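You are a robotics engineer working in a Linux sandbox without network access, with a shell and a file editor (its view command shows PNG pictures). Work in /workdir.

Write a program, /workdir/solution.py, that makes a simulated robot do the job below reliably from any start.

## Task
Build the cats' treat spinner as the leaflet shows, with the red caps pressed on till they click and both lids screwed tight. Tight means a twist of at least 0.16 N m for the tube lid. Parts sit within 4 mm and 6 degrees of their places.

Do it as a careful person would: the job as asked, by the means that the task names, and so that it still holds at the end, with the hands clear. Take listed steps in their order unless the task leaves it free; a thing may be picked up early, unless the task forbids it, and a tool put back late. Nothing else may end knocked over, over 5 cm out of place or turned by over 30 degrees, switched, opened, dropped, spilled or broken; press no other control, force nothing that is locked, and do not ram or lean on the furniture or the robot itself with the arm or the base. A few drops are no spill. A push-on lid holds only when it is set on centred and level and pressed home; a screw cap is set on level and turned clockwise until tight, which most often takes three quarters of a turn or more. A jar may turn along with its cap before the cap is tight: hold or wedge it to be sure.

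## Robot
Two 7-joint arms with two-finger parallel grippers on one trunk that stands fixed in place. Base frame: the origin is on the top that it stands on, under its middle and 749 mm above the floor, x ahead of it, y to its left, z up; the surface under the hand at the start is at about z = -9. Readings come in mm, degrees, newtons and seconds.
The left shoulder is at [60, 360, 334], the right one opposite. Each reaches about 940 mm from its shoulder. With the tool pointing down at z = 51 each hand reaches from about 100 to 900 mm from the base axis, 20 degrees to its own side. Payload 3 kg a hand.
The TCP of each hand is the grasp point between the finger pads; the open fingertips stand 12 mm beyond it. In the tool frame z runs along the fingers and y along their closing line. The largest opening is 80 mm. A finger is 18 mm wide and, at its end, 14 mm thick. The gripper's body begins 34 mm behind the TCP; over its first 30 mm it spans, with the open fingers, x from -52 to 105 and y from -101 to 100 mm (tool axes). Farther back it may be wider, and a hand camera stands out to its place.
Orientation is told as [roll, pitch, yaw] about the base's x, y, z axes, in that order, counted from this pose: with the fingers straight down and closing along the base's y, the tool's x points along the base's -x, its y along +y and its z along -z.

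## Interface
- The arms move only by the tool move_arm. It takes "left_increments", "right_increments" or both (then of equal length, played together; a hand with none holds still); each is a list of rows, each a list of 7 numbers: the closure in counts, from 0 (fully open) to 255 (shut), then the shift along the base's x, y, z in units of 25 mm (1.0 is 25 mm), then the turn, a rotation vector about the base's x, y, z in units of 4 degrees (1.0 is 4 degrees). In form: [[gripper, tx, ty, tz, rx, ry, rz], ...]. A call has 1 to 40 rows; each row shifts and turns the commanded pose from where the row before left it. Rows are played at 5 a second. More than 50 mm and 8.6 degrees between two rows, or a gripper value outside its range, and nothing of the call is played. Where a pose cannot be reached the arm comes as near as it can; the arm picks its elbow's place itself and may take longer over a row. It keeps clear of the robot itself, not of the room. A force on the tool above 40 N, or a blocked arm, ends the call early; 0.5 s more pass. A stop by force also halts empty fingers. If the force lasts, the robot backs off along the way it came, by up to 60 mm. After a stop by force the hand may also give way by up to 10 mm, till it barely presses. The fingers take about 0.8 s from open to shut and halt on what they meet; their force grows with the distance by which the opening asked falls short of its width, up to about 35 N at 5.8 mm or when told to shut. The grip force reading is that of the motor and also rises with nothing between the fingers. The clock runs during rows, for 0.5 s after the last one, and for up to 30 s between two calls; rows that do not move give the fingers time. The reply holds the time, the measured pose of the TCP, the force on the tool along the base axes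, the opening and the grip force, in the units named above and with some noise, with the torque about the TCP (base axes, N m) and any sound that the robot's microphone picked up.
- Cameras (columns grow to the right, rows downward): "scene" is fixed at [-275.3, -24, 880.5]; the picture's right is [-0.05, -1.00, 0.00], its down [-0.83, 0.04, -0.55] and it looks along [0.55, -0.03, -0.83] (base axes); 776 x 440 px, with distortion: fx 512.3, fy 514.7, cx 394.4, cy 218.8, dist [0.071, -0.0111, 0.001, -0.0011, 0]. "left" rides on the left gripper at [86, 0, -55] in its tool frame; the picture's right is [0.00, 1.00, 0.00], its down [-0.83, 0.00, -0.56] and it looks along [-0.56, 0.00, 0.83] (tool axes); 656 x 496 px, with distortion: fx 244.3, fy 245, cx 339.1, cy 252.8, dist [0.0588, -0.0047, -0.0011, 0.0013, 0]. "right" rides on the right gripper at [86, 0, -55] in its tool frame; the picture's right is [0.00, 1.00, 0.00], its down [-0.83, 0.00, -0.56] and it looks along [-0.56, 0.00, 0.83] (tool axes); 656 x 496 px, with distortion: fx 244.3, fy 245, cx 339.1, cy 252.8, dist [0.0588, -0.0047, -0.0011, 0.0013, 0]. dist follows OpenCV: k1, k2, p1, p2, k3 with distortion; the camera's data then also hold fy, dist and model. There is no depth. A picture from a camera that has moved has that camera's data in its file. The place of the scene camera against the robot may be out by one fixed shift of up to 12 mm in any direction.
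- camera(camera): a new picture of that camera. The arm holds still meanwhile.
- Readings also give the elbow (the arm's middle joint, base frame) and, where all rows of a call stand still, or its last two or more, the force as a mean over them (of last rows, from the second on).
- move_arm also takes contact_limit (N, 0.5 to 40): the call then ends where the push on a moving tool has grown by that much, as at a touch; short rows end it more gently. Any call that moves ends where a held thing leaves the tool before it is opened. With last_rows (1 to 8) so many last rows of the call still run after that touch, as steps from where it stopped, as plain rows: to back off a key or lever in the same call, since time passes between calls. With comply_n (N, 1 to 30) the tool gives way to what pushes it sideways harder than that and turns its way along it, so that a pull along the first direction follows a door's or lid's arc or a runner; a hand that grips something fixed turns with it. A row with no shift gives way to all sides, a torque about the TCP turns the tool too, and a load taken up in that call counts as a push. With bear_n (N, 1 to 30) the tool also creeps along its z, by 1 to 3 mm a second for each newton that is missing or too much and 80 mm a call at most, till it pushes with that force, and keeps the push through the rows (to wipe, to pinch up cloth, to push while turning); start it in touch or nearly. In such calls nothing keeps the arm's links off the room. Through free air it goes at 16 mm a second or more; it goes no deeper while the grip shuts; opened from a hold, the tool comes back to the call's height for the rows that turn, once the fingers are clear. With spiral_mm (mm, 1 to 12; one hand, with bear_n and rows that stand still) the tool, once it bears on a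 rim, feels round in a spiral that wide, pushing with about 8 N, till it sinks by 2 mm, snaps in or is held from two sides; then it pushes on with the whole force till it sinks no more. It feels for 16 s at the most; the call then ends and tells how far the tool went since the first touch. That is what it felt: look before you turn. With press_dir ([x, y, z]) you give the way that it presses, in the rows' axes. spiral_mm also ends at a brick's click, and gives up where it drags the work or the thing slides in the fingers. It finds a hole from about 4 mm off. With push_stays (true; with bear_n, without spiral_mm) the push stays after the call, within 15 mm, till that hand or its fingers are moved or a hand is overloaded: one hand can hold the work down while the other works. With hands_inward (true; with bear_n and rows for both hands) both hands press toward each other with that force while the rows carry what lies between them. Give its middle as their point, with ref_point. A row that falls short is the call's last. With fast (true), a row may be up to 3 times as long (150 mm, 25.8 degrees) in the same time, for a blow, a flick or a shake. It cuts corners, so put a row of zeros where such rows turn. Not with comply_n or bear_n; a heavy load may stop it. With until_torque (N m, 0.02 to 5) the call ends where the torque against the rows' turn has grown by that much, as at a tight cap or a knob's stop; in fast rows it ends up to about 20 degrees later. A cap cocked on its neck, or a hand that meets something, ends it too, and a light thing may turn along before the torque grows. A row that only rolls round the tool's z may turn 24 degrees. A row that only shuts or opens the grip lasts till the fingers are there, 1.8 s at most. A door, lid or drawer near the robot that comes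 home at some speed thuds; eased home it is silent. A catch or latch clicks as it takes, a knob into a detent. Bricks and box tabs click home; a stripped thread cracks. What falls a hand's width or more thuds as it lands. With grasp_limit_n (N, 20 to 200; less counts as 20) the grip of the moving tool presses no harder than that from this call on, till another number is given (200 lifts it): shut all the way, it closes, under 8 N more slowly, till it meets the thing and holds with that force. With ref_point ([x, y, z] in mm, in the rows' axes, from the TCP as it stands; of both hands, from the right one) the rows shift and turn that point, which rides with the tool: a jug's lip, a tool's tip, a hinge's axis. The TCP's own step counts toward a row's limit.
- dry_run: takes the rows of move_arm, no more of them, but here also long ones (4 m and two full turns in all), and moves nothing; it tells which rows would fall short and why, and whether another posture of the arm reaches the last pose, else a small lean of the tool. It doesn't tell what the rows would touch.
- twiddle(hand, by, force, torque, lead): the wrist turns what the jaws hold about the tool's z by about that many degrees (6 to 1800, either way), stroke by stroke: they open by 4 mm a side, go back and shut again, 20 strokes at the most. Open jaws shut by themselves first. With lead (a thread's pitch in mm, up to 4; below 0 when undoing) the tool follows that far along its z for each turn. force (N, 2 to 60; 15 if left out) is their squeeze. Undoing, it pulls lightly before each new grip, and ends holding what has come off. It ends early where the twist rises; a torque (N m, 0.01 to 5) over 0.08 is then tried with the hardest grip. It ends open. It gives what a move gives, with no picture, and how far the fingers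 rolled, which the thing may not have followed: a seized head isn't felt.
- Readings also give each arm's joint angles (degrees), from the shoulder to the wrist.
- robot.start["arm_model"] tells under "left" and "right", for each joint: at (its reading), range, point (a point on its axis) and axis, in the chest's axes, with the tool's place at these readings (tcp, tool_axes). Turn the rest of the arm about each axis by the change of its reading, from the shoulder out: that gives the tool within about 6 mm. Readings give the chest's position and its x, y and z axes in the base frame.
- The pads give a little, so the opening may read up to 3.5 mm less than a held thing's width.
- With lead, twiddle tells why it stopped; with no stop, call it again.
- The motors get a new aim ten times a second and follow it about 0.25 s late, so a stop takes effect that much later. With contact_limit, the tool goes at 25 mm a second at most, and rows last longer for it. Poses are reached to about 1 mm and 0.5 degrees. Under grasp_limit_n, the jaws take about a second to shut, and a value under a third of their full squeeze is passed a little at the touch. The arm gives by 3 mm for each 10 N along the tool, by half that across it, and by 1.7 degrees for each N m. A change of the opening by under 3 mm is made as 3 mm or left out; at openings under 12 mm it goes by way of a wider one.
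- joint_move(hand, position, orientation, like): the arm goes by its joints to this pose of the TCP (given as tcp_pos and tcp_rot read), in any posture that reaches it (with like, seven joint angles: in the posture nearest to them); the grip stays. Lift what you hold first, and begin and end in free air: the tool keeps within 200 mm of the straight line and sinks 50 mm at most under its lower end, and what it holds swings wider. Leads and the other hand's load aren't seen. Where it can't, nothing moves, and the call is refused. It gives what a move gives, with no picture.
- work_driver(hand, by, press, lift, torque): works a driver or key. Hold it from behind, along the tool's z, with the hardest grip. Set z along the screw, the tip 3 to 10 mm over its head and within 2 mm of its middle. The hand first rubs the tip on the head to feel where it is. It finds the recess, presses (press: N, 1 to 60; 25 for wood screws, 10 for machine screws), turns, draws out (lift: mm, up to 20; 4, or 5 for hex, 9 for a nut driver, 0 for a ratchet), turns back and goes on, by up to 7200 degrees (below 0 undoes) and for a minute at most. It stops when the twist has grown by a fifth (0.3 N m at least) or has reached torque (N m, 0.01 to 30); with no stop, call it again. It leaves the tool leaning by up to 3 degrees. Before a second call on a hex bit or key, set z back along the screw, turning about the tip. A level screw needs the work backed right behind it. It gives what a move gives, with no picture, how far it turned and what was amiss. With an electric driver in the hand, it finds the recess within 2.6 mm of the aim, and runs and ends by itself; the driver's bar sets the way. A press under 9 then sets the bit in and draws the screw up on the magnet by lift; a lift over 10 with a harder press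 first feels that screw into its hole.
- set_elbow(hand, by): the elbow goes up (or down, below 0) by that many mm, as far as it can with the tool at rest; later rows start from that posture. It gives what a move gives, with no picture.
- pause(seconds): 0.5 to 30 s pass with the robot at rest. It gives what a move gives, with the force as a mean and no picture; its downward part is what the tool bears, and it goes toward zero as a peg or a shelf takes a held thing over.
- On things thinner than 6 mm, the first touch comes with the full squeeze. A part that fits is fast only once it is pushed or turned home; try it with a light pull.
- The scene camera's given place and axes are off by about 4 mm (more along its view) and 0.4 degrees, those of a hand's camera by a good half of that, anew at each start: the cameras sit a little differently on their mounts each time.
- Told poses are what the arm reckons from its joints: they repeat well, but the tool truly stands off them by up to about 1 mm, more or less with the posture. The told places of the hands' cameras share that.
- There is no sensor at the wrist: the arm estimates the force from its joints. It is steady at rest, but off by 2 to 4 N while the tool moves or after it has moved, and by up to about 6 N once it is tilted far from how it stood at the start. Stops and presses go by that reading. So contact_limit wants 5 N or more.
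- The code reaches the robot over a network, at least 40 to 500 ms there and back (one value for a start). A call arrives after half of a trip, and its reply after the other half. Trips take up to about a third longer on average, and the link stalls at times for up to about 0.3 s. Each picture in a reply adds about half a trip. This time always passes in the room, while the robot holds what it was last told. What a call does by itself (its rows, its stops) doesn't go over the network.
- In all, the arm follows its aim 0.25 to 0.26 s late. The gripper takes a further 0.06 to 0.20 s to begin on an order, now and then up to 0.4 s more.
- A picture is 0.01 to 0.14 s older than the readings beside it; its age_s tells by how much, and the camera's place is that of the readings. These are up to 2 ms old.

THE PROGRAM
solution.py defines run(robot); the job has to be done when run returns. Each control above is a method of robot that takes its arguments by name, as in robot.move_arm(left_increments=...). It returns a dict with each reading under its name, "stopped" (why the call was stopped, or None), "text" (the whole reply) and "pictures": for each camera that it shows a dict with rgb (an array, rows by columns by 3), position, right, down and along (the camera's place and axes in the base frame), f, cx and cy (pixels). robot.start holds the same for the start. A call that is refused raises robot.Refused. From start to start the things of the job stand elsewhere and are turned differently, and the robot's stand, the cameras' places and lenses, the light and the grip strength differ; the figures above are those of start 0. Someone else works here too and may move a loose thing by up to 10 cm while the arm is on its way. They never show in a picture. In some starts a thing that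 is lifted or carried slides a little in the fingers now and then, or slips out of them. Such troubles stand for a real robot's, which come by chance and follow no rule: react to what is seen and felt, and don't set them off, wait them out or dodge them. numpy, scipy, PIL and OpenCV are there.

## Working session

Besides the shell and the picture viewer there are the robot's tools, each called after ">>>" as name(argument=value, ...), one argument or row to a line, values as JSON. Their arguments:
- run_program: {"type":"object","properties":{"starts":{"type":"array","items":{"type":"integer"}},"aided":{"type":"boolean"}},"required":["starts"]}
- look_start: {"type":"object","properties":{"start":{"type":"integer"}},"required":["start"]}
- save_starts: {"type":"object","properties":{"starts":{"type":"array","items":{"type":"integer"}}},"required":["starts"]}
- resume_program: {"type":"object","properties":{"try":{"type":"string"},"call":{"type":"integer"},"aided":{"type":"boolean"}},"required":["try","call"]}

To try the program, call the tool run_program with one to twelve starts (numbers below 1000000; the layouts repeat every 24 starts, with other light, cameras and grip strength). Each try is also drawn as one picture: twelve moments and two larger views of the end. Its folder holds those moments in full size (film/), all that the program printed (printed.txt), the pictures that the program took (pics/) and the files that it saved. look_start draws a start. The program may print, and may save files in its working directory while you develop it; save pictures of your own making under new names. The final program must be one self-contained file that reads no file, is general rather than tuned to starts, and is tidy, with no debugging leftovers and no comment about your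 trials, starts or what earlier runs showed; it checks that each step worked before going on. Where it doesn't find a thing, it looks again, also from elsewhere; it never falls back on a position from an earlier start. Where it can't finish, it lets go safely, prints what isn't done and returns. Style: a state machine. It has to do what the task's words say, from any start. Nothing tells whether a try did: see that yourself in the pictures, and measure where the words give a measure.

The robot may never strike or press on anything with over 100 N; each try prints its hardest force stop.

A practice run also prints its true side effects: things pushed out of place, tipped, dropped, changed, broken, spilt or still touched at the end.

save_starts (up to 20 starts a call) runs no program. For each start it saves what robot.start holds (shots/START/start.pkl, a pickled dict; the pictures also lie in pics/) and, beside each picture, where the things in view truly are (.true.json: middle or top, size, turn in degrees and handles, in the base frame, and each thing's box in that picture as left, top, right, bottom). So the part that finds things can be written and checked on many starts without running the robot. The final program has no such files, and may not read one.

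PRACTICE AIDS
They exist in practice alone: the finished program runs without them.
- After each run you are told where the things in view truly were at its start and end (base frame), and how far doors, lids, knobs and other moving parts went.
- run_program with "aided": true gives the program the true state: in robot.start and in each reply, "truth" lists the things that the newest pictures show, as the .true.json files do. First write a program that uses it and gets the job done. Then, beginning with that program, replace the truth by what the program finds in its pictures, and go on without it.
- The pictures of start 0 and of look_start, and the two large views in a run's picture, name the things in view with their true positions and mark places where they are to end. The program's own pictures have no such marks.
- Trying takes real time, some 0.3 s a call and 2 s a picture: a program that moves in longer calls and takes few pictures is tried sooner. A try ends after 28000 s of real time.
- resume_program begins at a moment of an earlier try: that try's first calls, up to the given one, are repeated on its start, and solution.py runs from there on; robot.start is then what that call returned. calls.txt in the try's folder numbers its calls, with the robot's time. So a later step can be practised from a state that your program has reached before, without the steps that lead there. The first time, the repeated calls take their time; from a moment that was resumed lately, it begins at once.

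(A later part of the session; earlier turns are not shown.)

```bash
cd /workdir && sed -n 900,1400p solution.py
```

```text
    for spread in np.geomspace(10, 1, 250):
        moved = poses.copy()
        moved[:, :3, :3] @= Rotation.from_rotvec(random.normal(0, spread / 30, (len(poses), 3))).as_matrix()
        moved[:, :3, 3] += random.normal(0, spread / 2, (len(poses), 3))
        poses = np.where((score(moved) > score(poses))[:, None, None], moved, poses)
    poses = poses[np.argsort(-score(poses))]
    for _ in range(3):
        if len(poses) and score(poses[:1])[0] > 0.1:
            yield poses[0]
            apart = distance_to(placed(poses[0], SHAPES[kind].solids), apply(poses, inside)).max(1)
            poses = poses[(apart > 6) & (score(poses) > 0.85 * score(poses[:1]))]


def fit_freely(views, kind, pose, others):
    """Fits a part near this pose to all the views, and judges the fit in each of them."""
    outline = SHAPES[kind]
    for leeway in ((7, 7, 7, 12, 12, 12), (3, 3, 3, 5, 5, 5)):
        pose = seek_edges(views, outline, pose, pose, leeway, others).pose
        pose = right_way_round(views, kind, pose, others)
    pose = fit_edges(views, outline, pose, pose, (2, 2, 2, 3, 3, 3), others).pose
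    fits = [fit_edges([view], outline, pose, pose, (0.7, 0.7, 0.7, 0.1, 0.1, 0.1), others, (2, 1.5)) for view in views]
    count = sum(fit.count for fit in fits)
    return Fit(pose, sum(fit.agreement * fit.count for fit in fits) / max(count, 1), count)


# ---------------------------------------------------------------- what is known of the bench

# The places of the parts on the board, in the leaflet's order of work.
SEATS = {kind: [shift((index * MORTISE_PITCH, 0, height)) for index in indices]
         for kind, indices, height in (("upright", (-1, 0, 1), 74.5), ("tube", (-0.5, 0.5), 105.5),
                                       ("cap", (-1, 0, 1), 141.5), ("lid", (-0.5, 0.5), 153.5))}

SYMMETRIES = {kind: [turn(angle * Z) for angle in range(0, 360, 30 if kind == "lid" else 180)]
              for kind in SEATS}

LID_TRAVEL = 4.8

# The least product of colour score and edge agreement at which a thing counts as found.
LEAST_MERIT = {"board": 0.3, "upright": 0.38, "tube": 0.19, "cap": 0.3, "lid": 0.17}


def beyond(bearing, distance):
    """All the space behind an upright plane."""
    return Solid(turn(bearing * Z) @ shift((distance + 500) * X), np.array([500, 2000, 2000]), False)


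def sits_at(kind, pose, seat):
    """Whether a part is in its seat, but for being pressed or screwed home."""
    if kind == "lid":
        x, y, z = place_of(inv(seat) @ pose)
        return np.hypot(x, y) < 5.5 and -LID_TRAVEL - 3 < z < 2 and angle_between(pose[:3, 2], Z) < 7
    return any(near(pose @ symmetry, seat, 4, 7) for symmetry in SYMMETRIES[kind])


class Thing:
    """pose is None while it is not known; seat and on_board are None while the thing is loose."""

    def __init__(self, kind, colour):
        self.kind, self.colour = kind, colour
        self.pose, self.seat, self.on_board = None, None, None

    def solids(self):
        if self.kind == "leaflet":
            return placed(self.pose, [LEAFLET_SHEET, box((0, 165, 130), (420, 60, 260))])
        return placed(self.pose, SHAPES[self.kind].solids)


class Bench:
    def __init__(self):
        self.table, self.wall = 0, None
        self.board, self.leaflet = Thing("board", "pale wood"), Thing("leaflet", "warm")
        self.parts = [Thing(kind, colour) for kind, colour, count in (
            ("upright", "orange", 3), ("tube", "teal", 1), ("tube", "orange", 1),
            ("cap", "red", 3), ("lid", "white", 2)) for _ in range(count)]
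        self.things = [self.board, self.leaflet] + self.parts

    def missing(self):
        return [thing for thing in self.things if thing.pose is None]

    def loose(self):
        return [part for part in self.parts if part.pose is not None and part.seat is None]

    def fitted(self):
        return [part for part in self.parts if part.seat is not None]

    def open_seats(self, kind):
        taken = [part.seat for part in self.fitted() if part.kind == kind]
        return [seat for seat in range(len(SEATS[kind])) if seat not in taken]

    def due(self):
        """The kind of part to fit next, or None when all are fitted."""
        return next((kind for kind in SEATS if self.open_seats(kind)), None)

    def lies_as_usual(self, part):
        lie = LIES[part.kind]
        return (abs(place_of(part.pose)[2] - self.table - place_of(lie)[2]) < 3
                and abs(angle_between(part.pose[:3, 2], Z) - angle_between(lie[:3, 2], Z)) < 7)

    def solids(self, *without):
        return [solid for thing in self.things if thing.pose is not None and thing not in without
                for solid in thing.solids()]

    def bounds(self):
        """The space that the arms stay out of: all but a little, until the bench has been seen."""
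        if self.wall is None or self.leaflet.pose is None:
            return [beyond(0, 700), beyond(28, 620), beyond(55, 530), box((1300, 0, 0), (1800, 3000, 560))]
        bearing, distance = self.wall
        places = np.array([place_of(thing.pose) for thing in self.things if thing.pose is not None])
        return [beyond(bearing, distance - 8)] + [
            beyond(side, max(780, 170 + (places @ turn(side * Z)[:3, 0]).max()))
            for side in (bearing - 90, bearing + 90)]

    def ground(self, rise=0):
        return [box((0, 0, self.table + rise - 200), (4000, 4000, 400))]

    def obstacles(self, *without, floor=0):
        return self.bounds() + self.solids(*without) + self.ground(floor)

    def on_table(self, spot):
        """Whether a spot is sure to be on the table top."""
        return spot[0] > 60 and -420 < spot[1] < 330

    def bare_table(self, eye):
        """Points of the empty table top round the spot under a camera."""
        reach = 1.2 * (eye[2] - self.table) + 100
        points = grid(eye[:2] - reach, eye[:2] + reach, reach / 30, self.table).reshape(-1, 3)
        points = points[(points[:, 0] > 100) & (np.abs(points[:, 1]) < 560)]
        return points[distance_to(self.bounds()[:3] + self.solids() + ROBOT_BODY, points) > 25]

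    def find(self, views, things, area=WHOLE_TABLE):
        """Looks for the board, or for parts in their proper lie, and notes the poses of those that it finds."""
        top = TopView(views, self.table, *area, 6 if self.board in things else 2.5)
        for thing in things:
            without, count = ([thing] + self.fitted(), 1) if thing is self.board else ([thing], 4)
            others, best = self.solids(*without) + ROBOT_BODY, LEAST_MERIT[thing.kind]
            for score, pose in top.candidates(thing.kind, thing.colour, LIES[thing.kind], others, count):
                fit = settle(views, thing.kind, pose, others)
                merit = fit.agreement * score / max(1, norm(place_of(pose) - TABLE_MIDDLE) / 550) ** 2
                if merit > best:
                    best = merit
                    self.put(thing, fit.pose)

    def find_background(self, views):
        """Looks for the wall behind the table, and for the leaflet that stands before it."""
        top = TopView(views, self.table, *WHOLE_TABLE, 6)
        self.wall = top.wall()
        if self.wall is not None:
            bearing, distance = self.wall
            elsewhere = [beyond(bearing, distance - 80), beyond(bearing + 180, 420 - distance)]
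            for _, pose in top.candidates("leaflet", self.leaflet.colour, LIES["leaflet"], elsewhere, 1):
                self.leaflet.pose = pose

    def unexplained(self, views, part):
        """The views without the known things of a part's colour, and the colour to look for in them."""
        alike = [solid for other in self.parts if other.pose is not None and other.colour == part.colour
                 for solid in other.solids()]
        return [view.without(alike) for view in views], "bright" if part.kind == "lid" else part.colour

    def likely_spots(self, views, part):
        views, colour = self.unexplained(views, part)
        misleading = placed(self.leaflet.pose, [LEAFLET_SHEET._replace(half=LEAFLET_SHEET.half + 5)]) + FEET
        return coloured_spots([view.without(misleading) for view in views], colour, self.table,
                              self.solids() + self.ground(), self.bounds()[:1] + self.leaflet.solids() + ROBOT_BODY)

    def find_fallen(self, far_views, close_views, part, spot):
        """Looks for a part in any pose near a spot, and notes its pose if it is there."""
        others = self.solids() + ROBOT_BODY
        views, colour = self.unexplained(far_views + close_views, part)
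        poses = [pose @ change for pose in poses_in_colour(views, part.kind, colour, spot, others + self.ground())
                 for change in LOOKALIKES[part.kind]]
        seats = [self.board.pose @ SEATS[part.kind][seat] for seat in self.open_seats(part.kind)]
        poses += [seat for seat in seats if norm(place_of(seat) - spot) < 70]
        fits = [fit_freely(close_views, part.kind, pose, others) for pose in poses]
        fits = [fit for fit in fits if fit.agreement > 0.5 and fit.count > 30 * len(close_views)]
        if fits:
            part.pose = self.rested(part, max(fits, key=lambda fit: (fit.agreement - 0.4) * fit.count).pose)

    def rested(self, part, pose):
        """A pose, set exactly level and onto the table or the board where it nearly is so."""
        axis = max(np.vstack([pose[:3, :3].T, -pose[:3, :3].T]), key=lambda axis: axis[2])
        level = nudge(shift(place_of(pose)), [0, 0, 0, *np.degrees(np.cross(axis, Z))]) @ pose
        if np.abs(heights_of(part.kind, level) - heights_of(part.kind, pose)).max() < 1.6:
            pose = level
        lowest = min(corners_of(part.kind, pose), key=lambda corner: corner[2])
        over_board = distance_to(self.board.solids(), np.array([*lowest[:2], self.table + 5])) < 0
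        gap = lowest[2] - self.table - BOARD_TOP * over_board
        return shift(-gap * Z) @ pose if -5 < gap < 2.5 else pose

    def review(self, views):
        """Forgets the poses of those loose things that the views do not show where they were."""
        for thing in self.loose() + [self.board] * (self.board.pose is not None):
            fit = settle(views, thing.kind, thing.pose, self.solids(thing) + ROBOT_BODY)
            if (fit.agreement < 0.35 or norm(place_of(fit.pose) - place_of(thing.pose)) > 5
                    or angle_between(fit.pose[:3, 2], thing.pose[:3, 2]) > 6):
                thing.pose = None

    def seat_under(self, part):
        """The open seat in which a loose part happens to sit, or None."""
        for seat in self.open_seats(part.kind):
            if sits_at(part.kind, part.pose, self.board.pose @ SEATS[part.kind][seat]):
                return seat
        return None

    def put(self, thing, pose):
        """Notes a thing's pose. What is fitted to the board goes with it, and tells its like ends apart."""
        if thing is self.board:
            self.table = place_of(pose)[2]
            for part in self.fitted():
                pose = nearest_in_turn([pose, pose @ turn(180 * Z)], part.pose @ inv(part.on_board))
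                part.pose = pose @ part.on_board
        thing.pose = pose

    def fit(self, part, seat, pose):
        part.seat, part.pose, part.on_board = seat, pose, inv(self.board.pose) @ pose

    def track_board(self, view, spot):
        """Brings the pose of the board and all that is on it up to date, most exactly at that spot."""
        built = [self.board] + self.fitted()
        outline = joined([(inv(self.board.pose) @ thing.pose, SHAPES[thing.kind]) for thing in built])
        fit = seek_edges([view], outline, self.board.pose, shift(spot), (3, 3, 2, 0.3, 0.3, 1.5),
                         self.solids(*built) + ROBOT_BODY)
        if fit.count >= 60 and fit.agreement >= 0.45:
            self.put(self.board, nudge(shift(spot), [0, 0, 0, *np.degrees(np.cross(fit.pose[:3, 2], Z))]) @ fit.pose)
        return fit.count < 60 or fit.agreement >= 0.45

    def track_loose(self, view, wanted):
        """Brings the loose parts that a view shows well up to date, and above all the wanted one."""
        for part in self.loose():
            outline, others, place = SHAPES[part.kind], self.solids(part) + ROBOT_BODY, place_of(part.pose)
            points = corners_of(part.kind, part.pose)
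            if part is not wanted and (norm(place - place_of(view.pose)) > 350 or not view.shows(points).all()
                                       or hidden_by(others, points, place_of(view.pose)).any()):
                continue
            fit = seek_edges([view], outline, part.pose, shift(place), (3, 3, 0.3, 0.01, 0.01, 4), others)
            if fit.count < 12:
                continue
            if fit.agreement < (0.42 if part is wanted else 0.3):
                lay_as_usual = self.lies_as_usual(part)
                part.pose = None
                if lay_as_usual:
                    self.find([view], [part], (place[:2] - 180, place[:2] + 180))
            elif part is wanted:
                part.pose = right_way_round([view], part.kind, fit.pose, others, trust=0.1)


# ---------------------------------------------------------------- moving

PARKED = np.array([25., -44, 0, 95, 0, 140, 0])


class Setback(Exception):
    """A step did not work; the state machine decides how to go on."""


class OutOfReach(Setback):
    """The robot cannot or will not go where it was sent."""


def tool_at(position, yaw=0, pitch=0):
    return shift(position) @ turn(yaw * Z) @ turn(pitch * Y) @ TOOL_DOWN


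def orientation_of(tool):
    """Roll, pitch and yaw, as the robot tells them."""
    yaw = yaw_of(tool @ TOOL_DOWN)
    rest = turn(-yaw * Z) @ tool @ TOOL_DOWN
    return np.append(np.degrees(np.arctan2([-rest[1, 2], -rest[2, 0]], [rest[1, 1], rest[0, 0]])), yaw)


class Hands:
    """The robot's controls in terms of poses, with the latest readings."""

    def __init__(self, robot):
        self.robot, self.reading = robot, robot.start
        self.arms = {side: Arm(side, robot.start) for side in SIDES}
        self.closure, self.sounds = dict.fromkeys(SIDES, 0), ""

    def tool(self, side):
        pose = shift(self.reading[side + "_tcp_pos"])
        pose[:3, :3] = Rotation.from_euler("xyz", self.reading[side + "_tcp_rot"], degrees=True).as_matrix()
        return pose @ TOOL_DOWN

    def posture(self, side):
        return np.array(self.reading[side + "_joint angles"])

    def opening(self, side):
        return self.reading[side + "_opening"]

    def fell_short(self):
        return "out of reach" in self.reading["text"]

    def call(self, control, **arguments):
        """Runs a control and tells whether it ran to its end."""
        try:
            self.reading = getattr(self.robot, control)(**arguments)
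        except self.robot.Refused as refusal:
            raise OutOfReach(f"{control} was refused: {refusal}") from None
        self.sounds += str(self.reading.get("heard", ""))
        return not self.reading["stopped"]

    def rows(self, side, tools, step):
        rows, last = [], self.tool(side)
        for tool in tools:
            offset, rotation = place_of(tool) - place_of(last), turn_of(tool @ inv(last))
            count = min(int(max(norm(offset) / step, norm(rotation) / 7)) + 1, 36 // len(tools))
            rows += [[self.closure[side], *(offset / count / 25).tolist(),
                      *(rotation / count / 4).tolist()]] * count
            last = tool
        return rows

    def move(self, side, *tools, step=30, rest=0, **options):
        """Goes straight through these poses, then stands still for some rows."""
        rows = self.rows(side, tools, step) + [[self.closure[side], 0, 0, 0, 0, 0, 0]] * rest
        return self.call("move_arm", **{side + "_increments": rows}, **options)

    def move_by(self, side, offset, **options):
        return self.move(side, shift(offset) @ self.tool(side), **options)

    def grip(self, side, opening):
        closure = int(round(255 * (1 - opening / 80)))
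        if closure != self.closure[side]:
            self.closure[side] = closure
            self.move(side, rest=1)

    def swing(self, side, posture):
        """Goes by the joints, in legs that keep the tool near a straight line and that the robot accepts."""
        arm, start = self.arms[side], self.posture(side)
        tool, tips = arm.tool(posture), place_of(arm.frames(np.linspace(start, posture, 15))[:, 7])
        if (norm(tips - np.linspace(tips[0], tips[-1], 15), axis=1).max() < 120
                and tips[:, 2].min() > min(tips[0, 2], tips[-1, 2]) - 25):
            try:
                return self.call("joint_move", hand=side, position=place_of(tool).tolist(),
                                 orientation=orientation_of(tool).tolist(), like=posture.tolist())
            except OutOfReach:
                if np.abs(posture - start).max() < 10:
                    raise
        return self.swing(side, (start + posture) / 2) and self.swing(side, posture)


def fit_in_hand(view, kind, tool, held, others):
    """Fits a held part, which may have slid or turned between the fingers, or rolled if it is round."""
    def fit_from(x, z, pitch, roll=0):
        frame = tool @ shift((x, 0, z)) @ turn(pitch * Y)
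        along_part = frame @ turn(np.degrees(np.arctan2(held[0, 2], held[2, 2])) * Y)
        leeway = (4, 0.3, 4, 0.5, 6, 7 if kind in ("tube", "lid") else 0.5)
        return seek_edges([view], SHAPES[kind], frame @ held @ turn(roll * Z), along_part, leeway, others)

    def roll_of(pose):
        """The roll of a lid tells where its dots are, and matters for nothing else."""
        return yaw_of(inv(tool @ held) @ pose) * (kind == "lid")

    fit = fit_from(0, 0, 0)
    for doubtful, pitches in ((0.75, (-12, 0, 12)), (0.65, (-60, -48, -36, -24, 24, 36, 48, 60))):
        if fit.agreement < doubtful:
            roll = roll_of(right_way_round([view], kind, fit.pose, others, trust=0.1))
            slid = max(itertools.starmap(fit_from, itertools.product((-7, 0, 7), (-7, 0, 7), pitches, [roll])),
                       key=lambda other: other.agreement * min(other.count, 0.7 * fit.count + 1))
            fit = slid if slid.agreement > fit.agreement + 0.1 else fit
    return fit._replace(pose=fit.pose @ turn(-roll_of(fit.pose) * Z))


class Eyes:
    """The hands' cameras. Where each truly sits is worked out from how it sees its own fingers."""

    def __init__(self, hands, bench):
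        self.hands, self.bench, self.corrections = hands, bench, {}

    def shoot(self, side):
        """A picture taken at rest, with the tool's pose and opening."""
        self.hands.call("pause", seconds=0.6)
        picture = self.hands.robot.camera(camera=side)["pictures"][side]
        return picture, self.hands.tool(side), self.hands.opening(side)

    def calibrate(self, side, shots):
        views = [View(picture) for picture, _, _ in shots]
        for view, (_, tool, _) in zip(views, shots):
            view.pose = inv(tool) @ view.pose
        mount = views[0].pose
        fit = seek_edges(views, FINGERS, np.eye(4), mount, (7, 7, 11, 0.05, 0.05, 0.2))
        if fit.agreement < 0.4:
            raise Setback(f"the {side} camera does not make out its fingers")
        self.corrections[side] = inv(mount) @ inv(fit.pose) @ mount

    def view(self, side, picture, tool, opening):
        view = View(picture)
        view.pose = view.pose @ self.corrections[side]
        view = view.without(placed(tool, hand_in_view(opening)))
        view.balance(self.bench.bare_table(place_of(view.pose)))
        return view

    def look(self, side):
        return self.view(side, *self.shoot(side))


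# ---------------------------------------------------------------- choosing what to move how

# tool is the tool's pose in the part's frame.
Grasp = namedtuple("Grasp", "cost tool width")

# How to take a part. way lists the tool's offsets as it comes in from where the arm is free to
# travel; slew is the turn by which the part comes square to the fingers as they close.
Pick = namedtuple("Pick", "cost side tool width opening way slew", defaults=[None, np.eye(4)])

# A move of a part to a seat, to the other hand (which takes it with the pick "take"), or else to a
# better spot on the table. goal is the part's pose in the frame of its seat, or in the base frame.
Move = namedtuple("Move", "cost part pick seat goal take", defaults=[None] * 5)
NO_MOVE = Move(np.inf)

# Heights of a part above its seat: where it first may touch, and where it is clear of everything.
ENTRY = {"upright": 20, "tube": 31, "cap": 9, "lid": 8}
CLEAR = {"upright": 95, "tube": 115, "cap": 50, "lid": 40}
TRAVEL_HEIGHT = 80
LIFT = 115
HOVER = 40
STROKE = 54
STRAIGHT_DOWN = [LIFT * Z, HOVER * Z, 8 * Z]
MEETING_PLACES = [(400, -100, 320), (390, 20, 300)]

# Tilts from which a part that is let go on the table settles into its proper lie.
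SETTLING_TILTS = {"upright": [20 * Y, 58 * X], "tube": [], "cap": [15 * Y, 30 * Y, 20 * X, 45 * X],
                  "lid": [25 * Y, 25 * X, 45 * Y, 45 * X]}

# Tilts in which a part stays. It may be laid down so for a while, to get at it better.
STABLE_TILTS = {"upright": [90 * Y, 90 * X], "tube": [90 * X, 180 * X],
                "cap": [90 * Y, 90 * X, 180 * X], "lid": [180 * X]}


def top_grasps(height, width, yaws=(0,)):
    return [Grasp(abs(pitch) / 12 + abs(yaw) / 10, tool_at((0, 0, height + abs(pitch) / 15), yaw, pitch), width)
            for yaw in yaws for pitch in (0, 15, -15, 30, -25)]


# The grasps with which a part can be fitted. The slanted ones stand an upright up without letting go.
GRASPS = {"upright": [Grasp(cost, tool_at((-7.5, 0, z), 0, -slant), 40)
                      for slant, z, cost in ((45, 37.5, 0), (45, 52, 0.6), (55, 42, 0.4), (65, 52, 1.2))],
          "tube": top_grasps(29, 44, (0, 20, -20)), "cap": top_grasps(6, 46.5), "lid": top_grasps(6.5, 49.5)}

# The grasps with which one hand takes a part that the other holds upside down.
TAKING_GRASPS = {**GRASPS, "upright": [], "cap": GRASPS["cap"] + top_grasps(6, 22.5, (90,))}

# Where else the fingers can close on a part: cost, height in the part, yaw of the grasp, width.
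PINCHES = {"upright": [(abs(z) / 50, z, 0, 40) for z in (0, -45, 45)] + [(0.5, z, 90, 16) for z in (-25, 20)],
           "tube": [(cost, z, yaw, 44) for cost, z in ((0, 29), (0.5, 34), (0.6, -22)) for yaw in range(0, 180, 15)],
           "cap": [(0, 0, 0, 46.5), (0, 0, 90, 22.5)], "lid": [(0, 0, 0, 49.5)]}

# Points in a part over which the fingertips can bear on it.
TOUCH_POINTS = {"upright": [0 * Z, -45 * Z, 28 * Z], "tube": [-10 * Z, -35 * Z, 28 * Z],
                "cap": [0 * Y, -12 * Y, 12 * Y], "lid": [17 * turn(angle * Z)[:3, 0] for angle in range(0, 360, 60)]}


def any_grasps(kind, pose):
    """Grasps from above for a part in any pose, with the fingertips short of what it lies on."""
    for (cost, z, yaw, width), symmetry in itertools.product(PINCHES[kind], SYMMETRIES[kind]):
        tips = finger_balls(width + 7)
        for pitch in np.arange(-180, 180, 7.5):
            tool = pose @ symmetry @ tool_at((0, 0, z), yaw, pitch)
            slant = angle_between(tool[:3, 2], -Z)
            if slant > 76:
                continue
            rise = max(0, heights_of(kind, pose).min() + 2.5 - (apply(tool, tips[:, :3])[:, 2] - tips[:, 3]).min())
            tool = inv(pose) @ shift(rise * Z) @ tool
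            tool = tool @ shift(apply(inv(tool), z * Z[None])[0, 1] * Y)
            palm_gap = (distance_to(SHAPES[kind].solids, apply(tool, HAND_BALLS[:, :3])) - HAND_BALLS[:, 3]).min()
            on_pins = kind == "tube" and distance_to(placed(tool, hand_in_view(width)),
                                                     DETAILS[kind].edges.points).min() < 4.5
            if rise < 10.5 and palm_gap > 2 and not on_pins:
                yield Grasp(cost + min(slant / 25, 2.5) * slant / 25, tool, width)


def touches(kind, pose):
    """Poses of the shut hand with its fingertips on top of a part, as grasps without width."""
    pitches = (0, 25, -20, -35, -45, 45, 60, -60, 70)
    for point, yaw, pitch in itertools.product(TOUCH_POINTS[kind], range(0, 360, 20), pitches):
        above = apply(pose, point[None]) + np.outer(np.arange(0, 40, 0.5), Z)
        spot = above[np.argmax(distance_to(placed(pose, SHAPES[kind].solids), above) > 0)]
        tool = tool_at(spot, yaw, pitch) @ shift((9 * np.sign(pitch), 0, -12))
        yield Grasp(abs(pitch) / 40 + norm(point) / 60, inv(pose) @ tool, 0)


def screwing_poses(lid, board):
    """The two poses of the tool round a lid that have the fingers midway between the caps."""
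    return [tool_at(place_of(lid) + 5 * Z, yaw_of(board) + yaw) for yaw in (0, 180)]


def load_balls(kind, pose):
    """Balls that fill the extent of a part in that pose."""
    extent = corners_of(kind, np.eye(4)).max(0) - 4
    points = np.array(list(itertools.product(*(np.linspace(-half, half, int(half / 11) + 2) for half in extent))))
    return np.column_stack([apply(pose, points), np.full(len(points), 9)])


def gap_between_hands(*picks):
    """The least gap between two hands that are at the same part."""
    one, other = (np.vstack([HAND_BALLS, finger_balls(pick.width), finger_balls(pick.width + 16)]) for pick in picks)
    apart = norm(apply(picks[0].tool, one[:, :3])[:, None] - apply(picks[1].tool, other[:, :3]), axis=2)
    return (apart - one[:, 3:] - other[:, 3]).min()


def way_down(tool, offsets=STRAIGHT_DOWN):
    return [shift(offset) @ tool for offset in offsets] + [tool]
```

```bash
cd /workdir && sed -n 1400,1780p solution.py
```

```text
def ways_to(tool):
    """Ways to a pose, with their costs: from above, from the table's middle, or aslant under something."""
    inward, back = ((np.array([450, 0, 0]) - place_of(tool)) * (1, 1, 0), tool[:3, 2] * (-1, -1, 0))
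    for aside in (0, 60, 130):
        yield aside / 100, [LIFT * Z + aside * inward / norm(inward)] + STRAIGHT_DOWN[1:]
    if norm(back) > 0.3:
        yield 1, [offset + aside * back / norm(back) for offset, aside in zip(STRAIGHT_DOWN, (80, 45, 0))]


def way_ahead(tool):
    return [tool @ shift(-80 * Z), tool]


def way_in(kind, goal, grasp, board):
    """The poses that the tool goes through to fit a part."""
    tools = [shift(CLEAR[kind] * Z) @ goal @ grasp, goal @ grasp]
    if kind == "lid":
        middle = nearest_in_turn(screwing_poses(goal, board), tools[1])
        tools += [middle @ turn(side * STROKE / 2 * Z) for side in (-1, 1)] + tools[1:]
    return tools


class Planner:
    """Finds the least awkward next move. failures lists the poses at which a hand has had trouble."""

    EASY = 7

    def __init__(self, bench, arms, failures=()):
        self.bench, self.arms, self.failures, self.known = bench, arms, failures, {}

    def room(self, side, solids, opening):
        other = OTHER[side]
        return Room(self.arms[side], solids, self.arms[other].balls(PARKED)[0][0], opening)

    def reach_cost(self, side, solids, opening, tools):
        """How awkward it is to go through these poses; infinite if it cannot be done."""
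        failed = sum(weight for weight, hand, aim in self.failures if hand == side and near(tools[-1], aim, 25, 12))
        return min(self.room(side, solids, opening).postures_along(tools)[1], default=np.inf) + failed

    def pick(self, part, pose, side, grasp):
        """How to take a part with this grasp, or None."""
        tool, things, solids = pose @ grasp.tool, self.bench.solids(part), self.bench.obstacles(part)
        spares = ((16, 2, 0), (7, 0.5, 0.8), (4, 0.5, 2)) if grasp.width else ((0, 2, 0),)
        openings = [(cost, grasp.width + spare) for spare, gap, cost in spares
                    if self.room(side, things, grasp.width + spare).tip_gap(tool) > gap]
        if not openings or self.room(side, solids, grasp.width).hand_gap(tool) < 1.5:
            return None
        cost, opening = openings[0]
        best = Pick(np.inf, side, grasp.tool, grasp.width, opening)
        points = apply(pose, SHAPES[part.kind].edges.points[::3])
        for way_cost, way in ways_to(tool):
            swept = points[:, None, None] + np.linspace(way[1:], way[:-1], 6)
            if best.cost > 5 and (not grasp.width or distance_to(things, swept).min() > -1):
                way_cost += self.reach_cost(side, solids, opening, way_down(tool, way))
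                best = min(best, best._replace(cost=way_cost, way=way), key=first)
        return best._replace(cost=best.cost + cost + grasp.cost) if best.cost < np.inf else None

    def strays(self, kind):
        """The loose parts of a kind that lie on the spinner or against it."""
        built = [solid for thing in [self.bench.board] + self.bench.fitted() for solid in thing.solids()]
        return [part for part in self.bench.loose() if part.kind == kind and not self.bench.lies_as_usual(part)
                and distance_to(built, apply(part.pose, SHAPES[kind].edges.points)).min() < 8]

    def best_fit(self, kind, seat, side, grasp, filled=()):
        """The cost and the part's turn for fitting it, if the seats in filled were taken before."""
        key = (kind, seat, side, grasp.tool.tobytes(), frozenset(filled))
            board = self.bench.board.pose
            seats = [board @ pose for pose in SEATS[kind]]
            solids = self.bench.obstacles(*self.strays(kind))
            solids += [solid for other in filled for solid in placed(seats[other], SHAPES[kind].solids)]
            self.known[key] = min(((self.reach_cost(side, solids, grasp.width + 12,
                                                    way_in(kind, seats[seat] @ goal, grasp.tool, board)), goal)
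                                   for goal in (np.eye(4), turn(180 * Z))), key=first)

    def next_seats(self, kind):
        """The seats that may be filled next, with the cost that each choice adds for the rest."""
        seats = self.bench.open_seats(kind)
        if kind != "upright":
            return dict.fromkeys(seats, 0)

        def cost_after(order):
            return sum(min(50, *(grasp.cost + self.best_fit(kind, seat, side, grasp, order[:index])[0]
                                 for side in SIDES for grasp in GRASPS[kind]))
                       for index, seat in enumerate(order) if index)

        return {seat: min(cost_after(order) for order in itertools.permutations(seats) if order[0] == seat)
                for seat in seats}

    def fitting_move(self, part, pose):
        """The best move of a part from that pose to a seat."""
        under = self.bench.seat_under(part) if pose is part.pose else None
        seats, best = self.next_seats(part.kind) if under is None else {under: 0}, NO_MOVE
        for grasp, side in itertools.product(GRASPS[part.kind], SIDES):
            if grasp.cost >= best.cost:
                continue
            cost, goal, seat = min((self.best_fit(part.kind, seat, side, grasp) + (seat,) for seat in seats),
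                                   key=lambda fit: fit[0] + seats[fit[2]])
            cost += seats[seat] - min(seats.values())
            for symmetry in SYMMETRIES[part.kind]:
                if cost + grasp.cost + 0.3 < best.cost:
                    pick = self.pick(part, pose, side, grasp._replace(tool=symmetry @ grasp.tool))
                    if pick and cost + pick.cost < best.cost:
                        best = Move(cost + pick.cost, part, pick, seat, goal @ inv(symmetry))
        return best

    def free_spots(self, part):
        """Spots on the table that both arms reach and that have much room round them."""
        spots = grid((220, -380), (560, 300), 20, self.bench.table).reshape(-1, 3)
        room = np.minimum(distance_to(self.bench.solids(part), spots + 8 * Z),
                          distance_to(self.bench.bounds() + self.bench.leaflet.solids() + ROBOT_BODY, spots) - 70)
        merit = np.where(room > 55, room.clip(0, 130) - norm(spots[:, :2] - (370, 0), axis=1) / 8, -np.inf)
        for _ in range(5):
            if merit.max() > -np.inf:
                spot = spots[merit.argmax()]
                merit[norm(spots - spot, axis=1) < 90] = -np.inf
                yield spot

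    def resting_poses(self, part, tilt):
        """Poses in which a part may be let go on the table, each with its proper lie at that spot."""
        kind, table = part.kind, self.bench.table
        faces = (0, 180) if kind == "upright" else (0,)
        senses = (1, -1) if norm(tilt) % 180 else (1,)
        for spot, yaw, face, sense in itertools.product(self.free_spots(part), range(0, 360, 45), faces, senses):
            frame, lie = shift(spot) @ turn(yaw * Z), LIES[kind] @ turn(face * Z)
            pose = frame @ turn(sense * tilt) @ lie
            pose = shift((*(spot - place_of(pose))[:2], table - heights_of(kind, pose).min())) @ pose
            if distance_to(self.bench.solids(part), load_balls(kind, pose)[:, :3]).min() > 30:
                yield pose, frame @ lie

    def laying_move(self, part, picks):
        """The best move that lays a part down, with one of these picks, where it can be taken for fitting."""
        solids, best = self.bench.obstacles(part), NO_MOVE
        upset = part.pose is None or not self.bench.lies_as_usual(part)
        for tilt in [0 * X] + SETTLING_TILTS[part.kind] + STABLE_TILTS[part.kind] * upset:
            stays = norm(tilt) >= 90
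            for goal, settled in self.resting_poses(part, tilt) if picks and best.cost > 11 + 12 * stays else ():
                cost, pick = min(((pick.cost + self.reach_cost(pick.side, solids, pick.width + 12,
                                                               way_down(goal @ pick.tool)), pick)
                                  for pick in picks), key=first)
                if 3.5 + 0.6 * cost >= best.cost:
                    continue
                if stays:
                    room = distance_to(self.bench.solids(part) + ROUND_FEET, place_of(goal))
                    cost += min(self.fitting_move(part, goal).cost + 8, 30 - min(room, 170) / 20)
                else:
                    cost += min(self.fitting_move(part, settled).cost, 50)
                best = min(best, Move(3 + 0.6 * cost, part, pick, None, goal), key=first)
        return best

    def picks(self, part, grasps_for=any_grasps):
        """All ways to take a part, the best first. A cap is taken askew where nothing else goes."""
        picks = []
        for angle in (0, 12, -12, 23, -23) if part.kind == "cap" else (0,):
            slew = turn(angle * part.pose[2, :3])
            for grasp, side in itertools.product(grasps_for(part.kind, part.pose @ slew), SIDES) if not picks else ():
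                pick = self.pick(part, part.pose @ slew, side, grasp)
                if pick and (not angle or pick.opening > pick.width + 10):
                    picks.append(pick._replace(slew=slew))
        return sorted(picks, key=first)

    def best_gap(self, part, pose, grasps):
        """How much room the hand has round a part in that pose, with the roomiest of these grasps."""
        best = -50
        for width in {grasp.width for grasp in grasps}:
            tools = pose @ np.array([grasp.tool for grasp in grasps if grasp.width == width])
            room = Room(None, self.bench.solids(part), None, width + 7)
            best = max(best, np.minimum(room.tip_gap(tools), room.hand_gap(tools)).max())
        return best

    def drawing_move(self, part):
        """The best move that draws a part along, out of a spot where it is hard to grasp."""
        bench, best, heights = self.bench, NO_MOVE, heights_of(part.kind, part.pose)
        if np.ptp(heights) > 60:
            return best
        points = apply(part.pose, SHAPES[part.kind].edges.points[::3])
        near_by = [solid for solid in bench.solids(part) + bench.bounds() + MAST
                   if corners(solid)[:, 2].max() > heights.min() + 2]
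        gap, reaches = min(distance_to(near_by + FEET, points).min() + 1, 6), (40, 80, 130)
        if heights.min() > bench.table + 20 or (part.kind != "tube" and np.ptp(heights) > 30):
            gap, reaches = 1, (8, 11, 14, 18, 22, 28, 35)
        slides = [reach * turn(bearing * Z)[:3, 0] for reach in reaches for bearing in range(0, 360, 15)]
        slides = [slide for slide in slides if bench.on_table(place_of(part.pose) + slide) and distance_to(
            near_by + FEET, points[:, None] + np.linspace(8 * slide / norm(slide), slide, 12)).min() > gap]

        grasps = list(any_grasps(part.kind, part.pose))

        def room_after(slide):
            return (min(distance_to(near_by + ROUND_FEET, points + slide).min(), 45)
                    + min(distance_to(near_by, points + slide + 50 * Z).mean(), 50)
                    + min(distance_to(MAST + ROUND_FEET, points + slide).max(), 160)
                    + 4 * min(self.best_gap(part, shift(slide) @ part.pose, grasps), 5))

        least = room_after(0 * X) + 3 + 2 * gap
        gains = sorted(((room, slide) for slide in slides if (room := room_after(slide)) > least), key=first)
        for pick in self.picks(part, touches)[:5] if gains else ():
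            for room, slide in gains[-8:]:
                goal = shift(slide) @ part.pose
                tools = [part.pose @ pick.tool] + way_down(goal @ pick.tool, pick.way)[::-1]
                cost = pick.cost + self.reach_cost(pick.side, bench.obstacles(part), 0, tools)
                best = min(best, Move(8.85 + 0.4 * cost - room / 80, part, pick, None, goal), key=first)
        return best

    def passing_move(self, part, picks):
        """The best move that passes a part, taken with one of these picks, to the other hand."""
        kind, solids, best = part.kind, self.bench.obstacles(part), NO_MOVE
        for pick, grasp, symmetry in itertools.product(picks, TAKING_GRASPS[kind], SYMMETRIES[kind]):
            take = Pick(grasp.cost, OTHER[pick.side], symmetry @ grasp.tool, grasp.width, grasp.width + 16)
            apart = angle_between(pick.tool[:3, 2], take.tool[:3, 2])
            cost = 5 + 0.5 * (pick.cost + take.cost) + (180 - apart) / 30 + 3 * abs(pick.tool[:3, 1] @ take.tool[:3, 1])
            if apart < 130 or cost + 0.5 > best.cost or gap_between_hands(pick, take) < 2.5:
                continue
            for place, roll in itertools.product(MEETING_PLACES, range(0, 360, 45)):
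                tool = shift(place) @ turn((90 if take.side == "left" else -90) * X) @ turn(roll * Z)
                goal = tool @ inv(take.tool)
                reach = sum(self.reach_cost(hand.side, solids, hand.opening, way_ahead(goal @ hand.tool))
                            for hand in (pick, take))
                best = min(best, Move(cost + 0.4 * reach, part, pick, None, goal, take), key=first)
        return best

    def move_of(self, parts):
        """The best move of one of these parts."""
        best = min([NO_MOVE] + [self.fitting_move(part, part.pose) for part in parts], key=first)
        for part in parts:
            if best.cost > self.EASY:
                picks = self.picks(part)
                turning = sorted(picks, key=lambda pick: pick.cost + 12 * (LIES[part.kind] @ pick.tool)[2, 2])
                picks = picks[:6] + turning[:6] * (not self.bench.lies_as_usual(part))
                best = min(best, self.passing_move(part, picks), key=first)
                if best.cost > 11 or best.take is None:
                    best = min(best, self.laying_move(part, picks), key=first)
                if best.cost > self.EASY and not any(pick.cost < 6 for pick in picks):
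                    best = min(best, self.drawing_move(part), key=first)
        return best

    def best_move(self, kind):
        parts = [part for part in self.bench.loose() if part.kind == kind]
        for plan, chosen in ((self.move_of, self.strays(kind)), (self.move_of, parts), (self.clearing_move, parts)):
            move = plan(chosen)
            if move.cost < np.inf:
                break
        return move

    def move_from_hand(self, part, pick, due):
        """The best move of a part that is held already; to a seat only if that is due."""
        best = NO_MOVE
        for symmetry in SYMMETRIES[part.kind] if due else ():
            grasp = Grasp(0, inv(symmetry) @ pick.tool, pick.width)
            if any(near(grasp.tool, usual.tool, 12, 20) for usual in GRASPS[part.kind]):
                seats = self.next_seats(part.kind)
                for seat in seats:
                    cost, goal = self.best_fit(part.kind, seat, pick.side, grasp)
                    cost += seats[seat] - min(seats.values())
                    best = min(best, Move(cost, part, pick, seat, goal @ inv(symmetry)), key=first)
        for plan in (self.passing_move, self.laying_move):
            if best.cost > 20:
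                best = min(best, plan(part, [pick]), key=first)
        return best

    def clearing_move(self, parts):
        """A move that takes another loose part out of the way of these."""
        solids = [solid for part in parts for solid in part.solids()]
        others = [(distance_to(solids, place_of(other.pose)), other) for other in self.bench.loose()]
        for distance, other in sorted(others, key=first):
            if distance < 130 and other not in parts:
                move = self.laying_move(other, self.picks(other)[:6])
                if move.cost < np.inf:
                    return move
        return NO_MOVE


# ---------------------------------------------------------------- the job

# Poses (position, yaw, pitch) from which the hands' cameras cover the table between them.
LOOKOUTS = {"right": [((350, -330, 430), -15, 10), ((380, -520, 430), -50, 20),
                      ((380, -150, 430), 50, 20), ((270, -110, 400), 110, 25)],
            "left": [((350, 170, 440), 35, 15), ((380, 60, 430), -30, 10), ((250, 110, 400), -110, 25)]}
MOST_SETBACKS = 20
MOST_MOVES = 60
LID_TORQUE = 0.3
LID_PITCH = 3
MOST_SWING = 2.4
STEP_NAMES = {"upright": "uprights set in the board", "tube": "tubes hung in the slots",
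              "cap": "caps clicked on", "lid": "lids screwed tight"}


class State(Enum):
    SURVEY = auto()
    SEARCH = auto()
    CHOOSE = auto()
    APPROACH = auto()
    DRAW = auto()
    GRASP = auto()
    CARRY = auto()
    HAND_OVER = auto()
    REPLAN = auto()
    LAY_DOWN = auto()
    LOCATE = auto()
    ALIGN = auto()
    INSERT = auto()
    PRESS = auto()
    SCREW = auto()
    CHECK = auto()
    RECOVER = auto()
    FINISH = auto()
    DONE = auto()


class Job:
    """The state machine. Each state is the method of its name, which returns the next state.

    side is the hand at work, move what it is doing, and held the pose of the part in its tool frame.
    """

    def __init__(self, robot):
        self.hands, self.bench = Hands(robot), Bench()
        self.eyes = Eyes(self.hands, self.bench)
        self.side, self.move, self.held = "right", None, None
        self.views, self.searched, self.lost_at = [], [], None
        self.setbacks, self.setbacks_at_grasp, self.moves, self.tries = [], 0, 0, 0
        self.aim, self.failures = None, []
        self.random = np.random.default_rng(0)

    def run(self):
        state = State.SURVEY
        while state is not State.DONE:
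            state = self.step(state)

    def step(self, state):
        try:
            return getattr(self, state.name.lower())()
        except Setback as setback:
            self.setbacks.append(str(setback))
            if self.move is not None and state not in (State.SURVEY, State.SEARCH, State.CHOOSE):
                self.lost_at = np.array([*place_of(self.tool())[:2], self.bench.table + 40])
            if self.aim is not None:
                self.failures.append((20 if isinstance(setback, OutOfReach) else 1, *self.aim))
            return State.RECOVER

    # ---- helpers

    def tool(self):
        return self.hands.tool(self.side)

    def exhausted(self):
        return len(self.setbacks) >= MOST_SETBACKS or self.moves >= MOST_MOVES

    def planner(self):
        return Planner(self.bench, self.hands.arms, self.failures)

    def goal(self):
        """Where the part of the present move is to go."""
        move = self.move
        if move.seat is None:
            return move.goal
        return self.bench.board.pose @ SEATS[move.part.kind][move.seat] @ move.goal

    def tool_at_part(self):
        return self.move.part.pose @ self.move.pick.slew @ self.move.pick.tool

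    def tool_over_goal(self, height=0):
        return shift(height * Z) @ self.goal() @ inv(self.held)

    def height_over_goal(self):
        return (place_of(self.tool() @ self.held) - place_of(self.goal()))[2]

    def room(self, side, solids, load=None):
        other = OTHER[side]
        other_balls = self.hands.arms[other].balls(self.hands.posture(other))[0][0]
        return Room(self.hands.arms[side], solids, other_balls, self.hands.opening(side), load)

    def postures_along(self, side, tools, *without):
        """A few different postures in which the arm can go through these poses, the best first."""
        self.aim = side, tools[-1]
        postures, costs = self.room(side, self.bench.obstacles(*without)).postures_along(tools)
        chosen = []
        for posture in postures[np.argsort(costs + norm(postures - self.hands.posture(side), axis=1) / 200)]:
            if all(np.abs(posture - other).max() > 15 for other in chosen):
```

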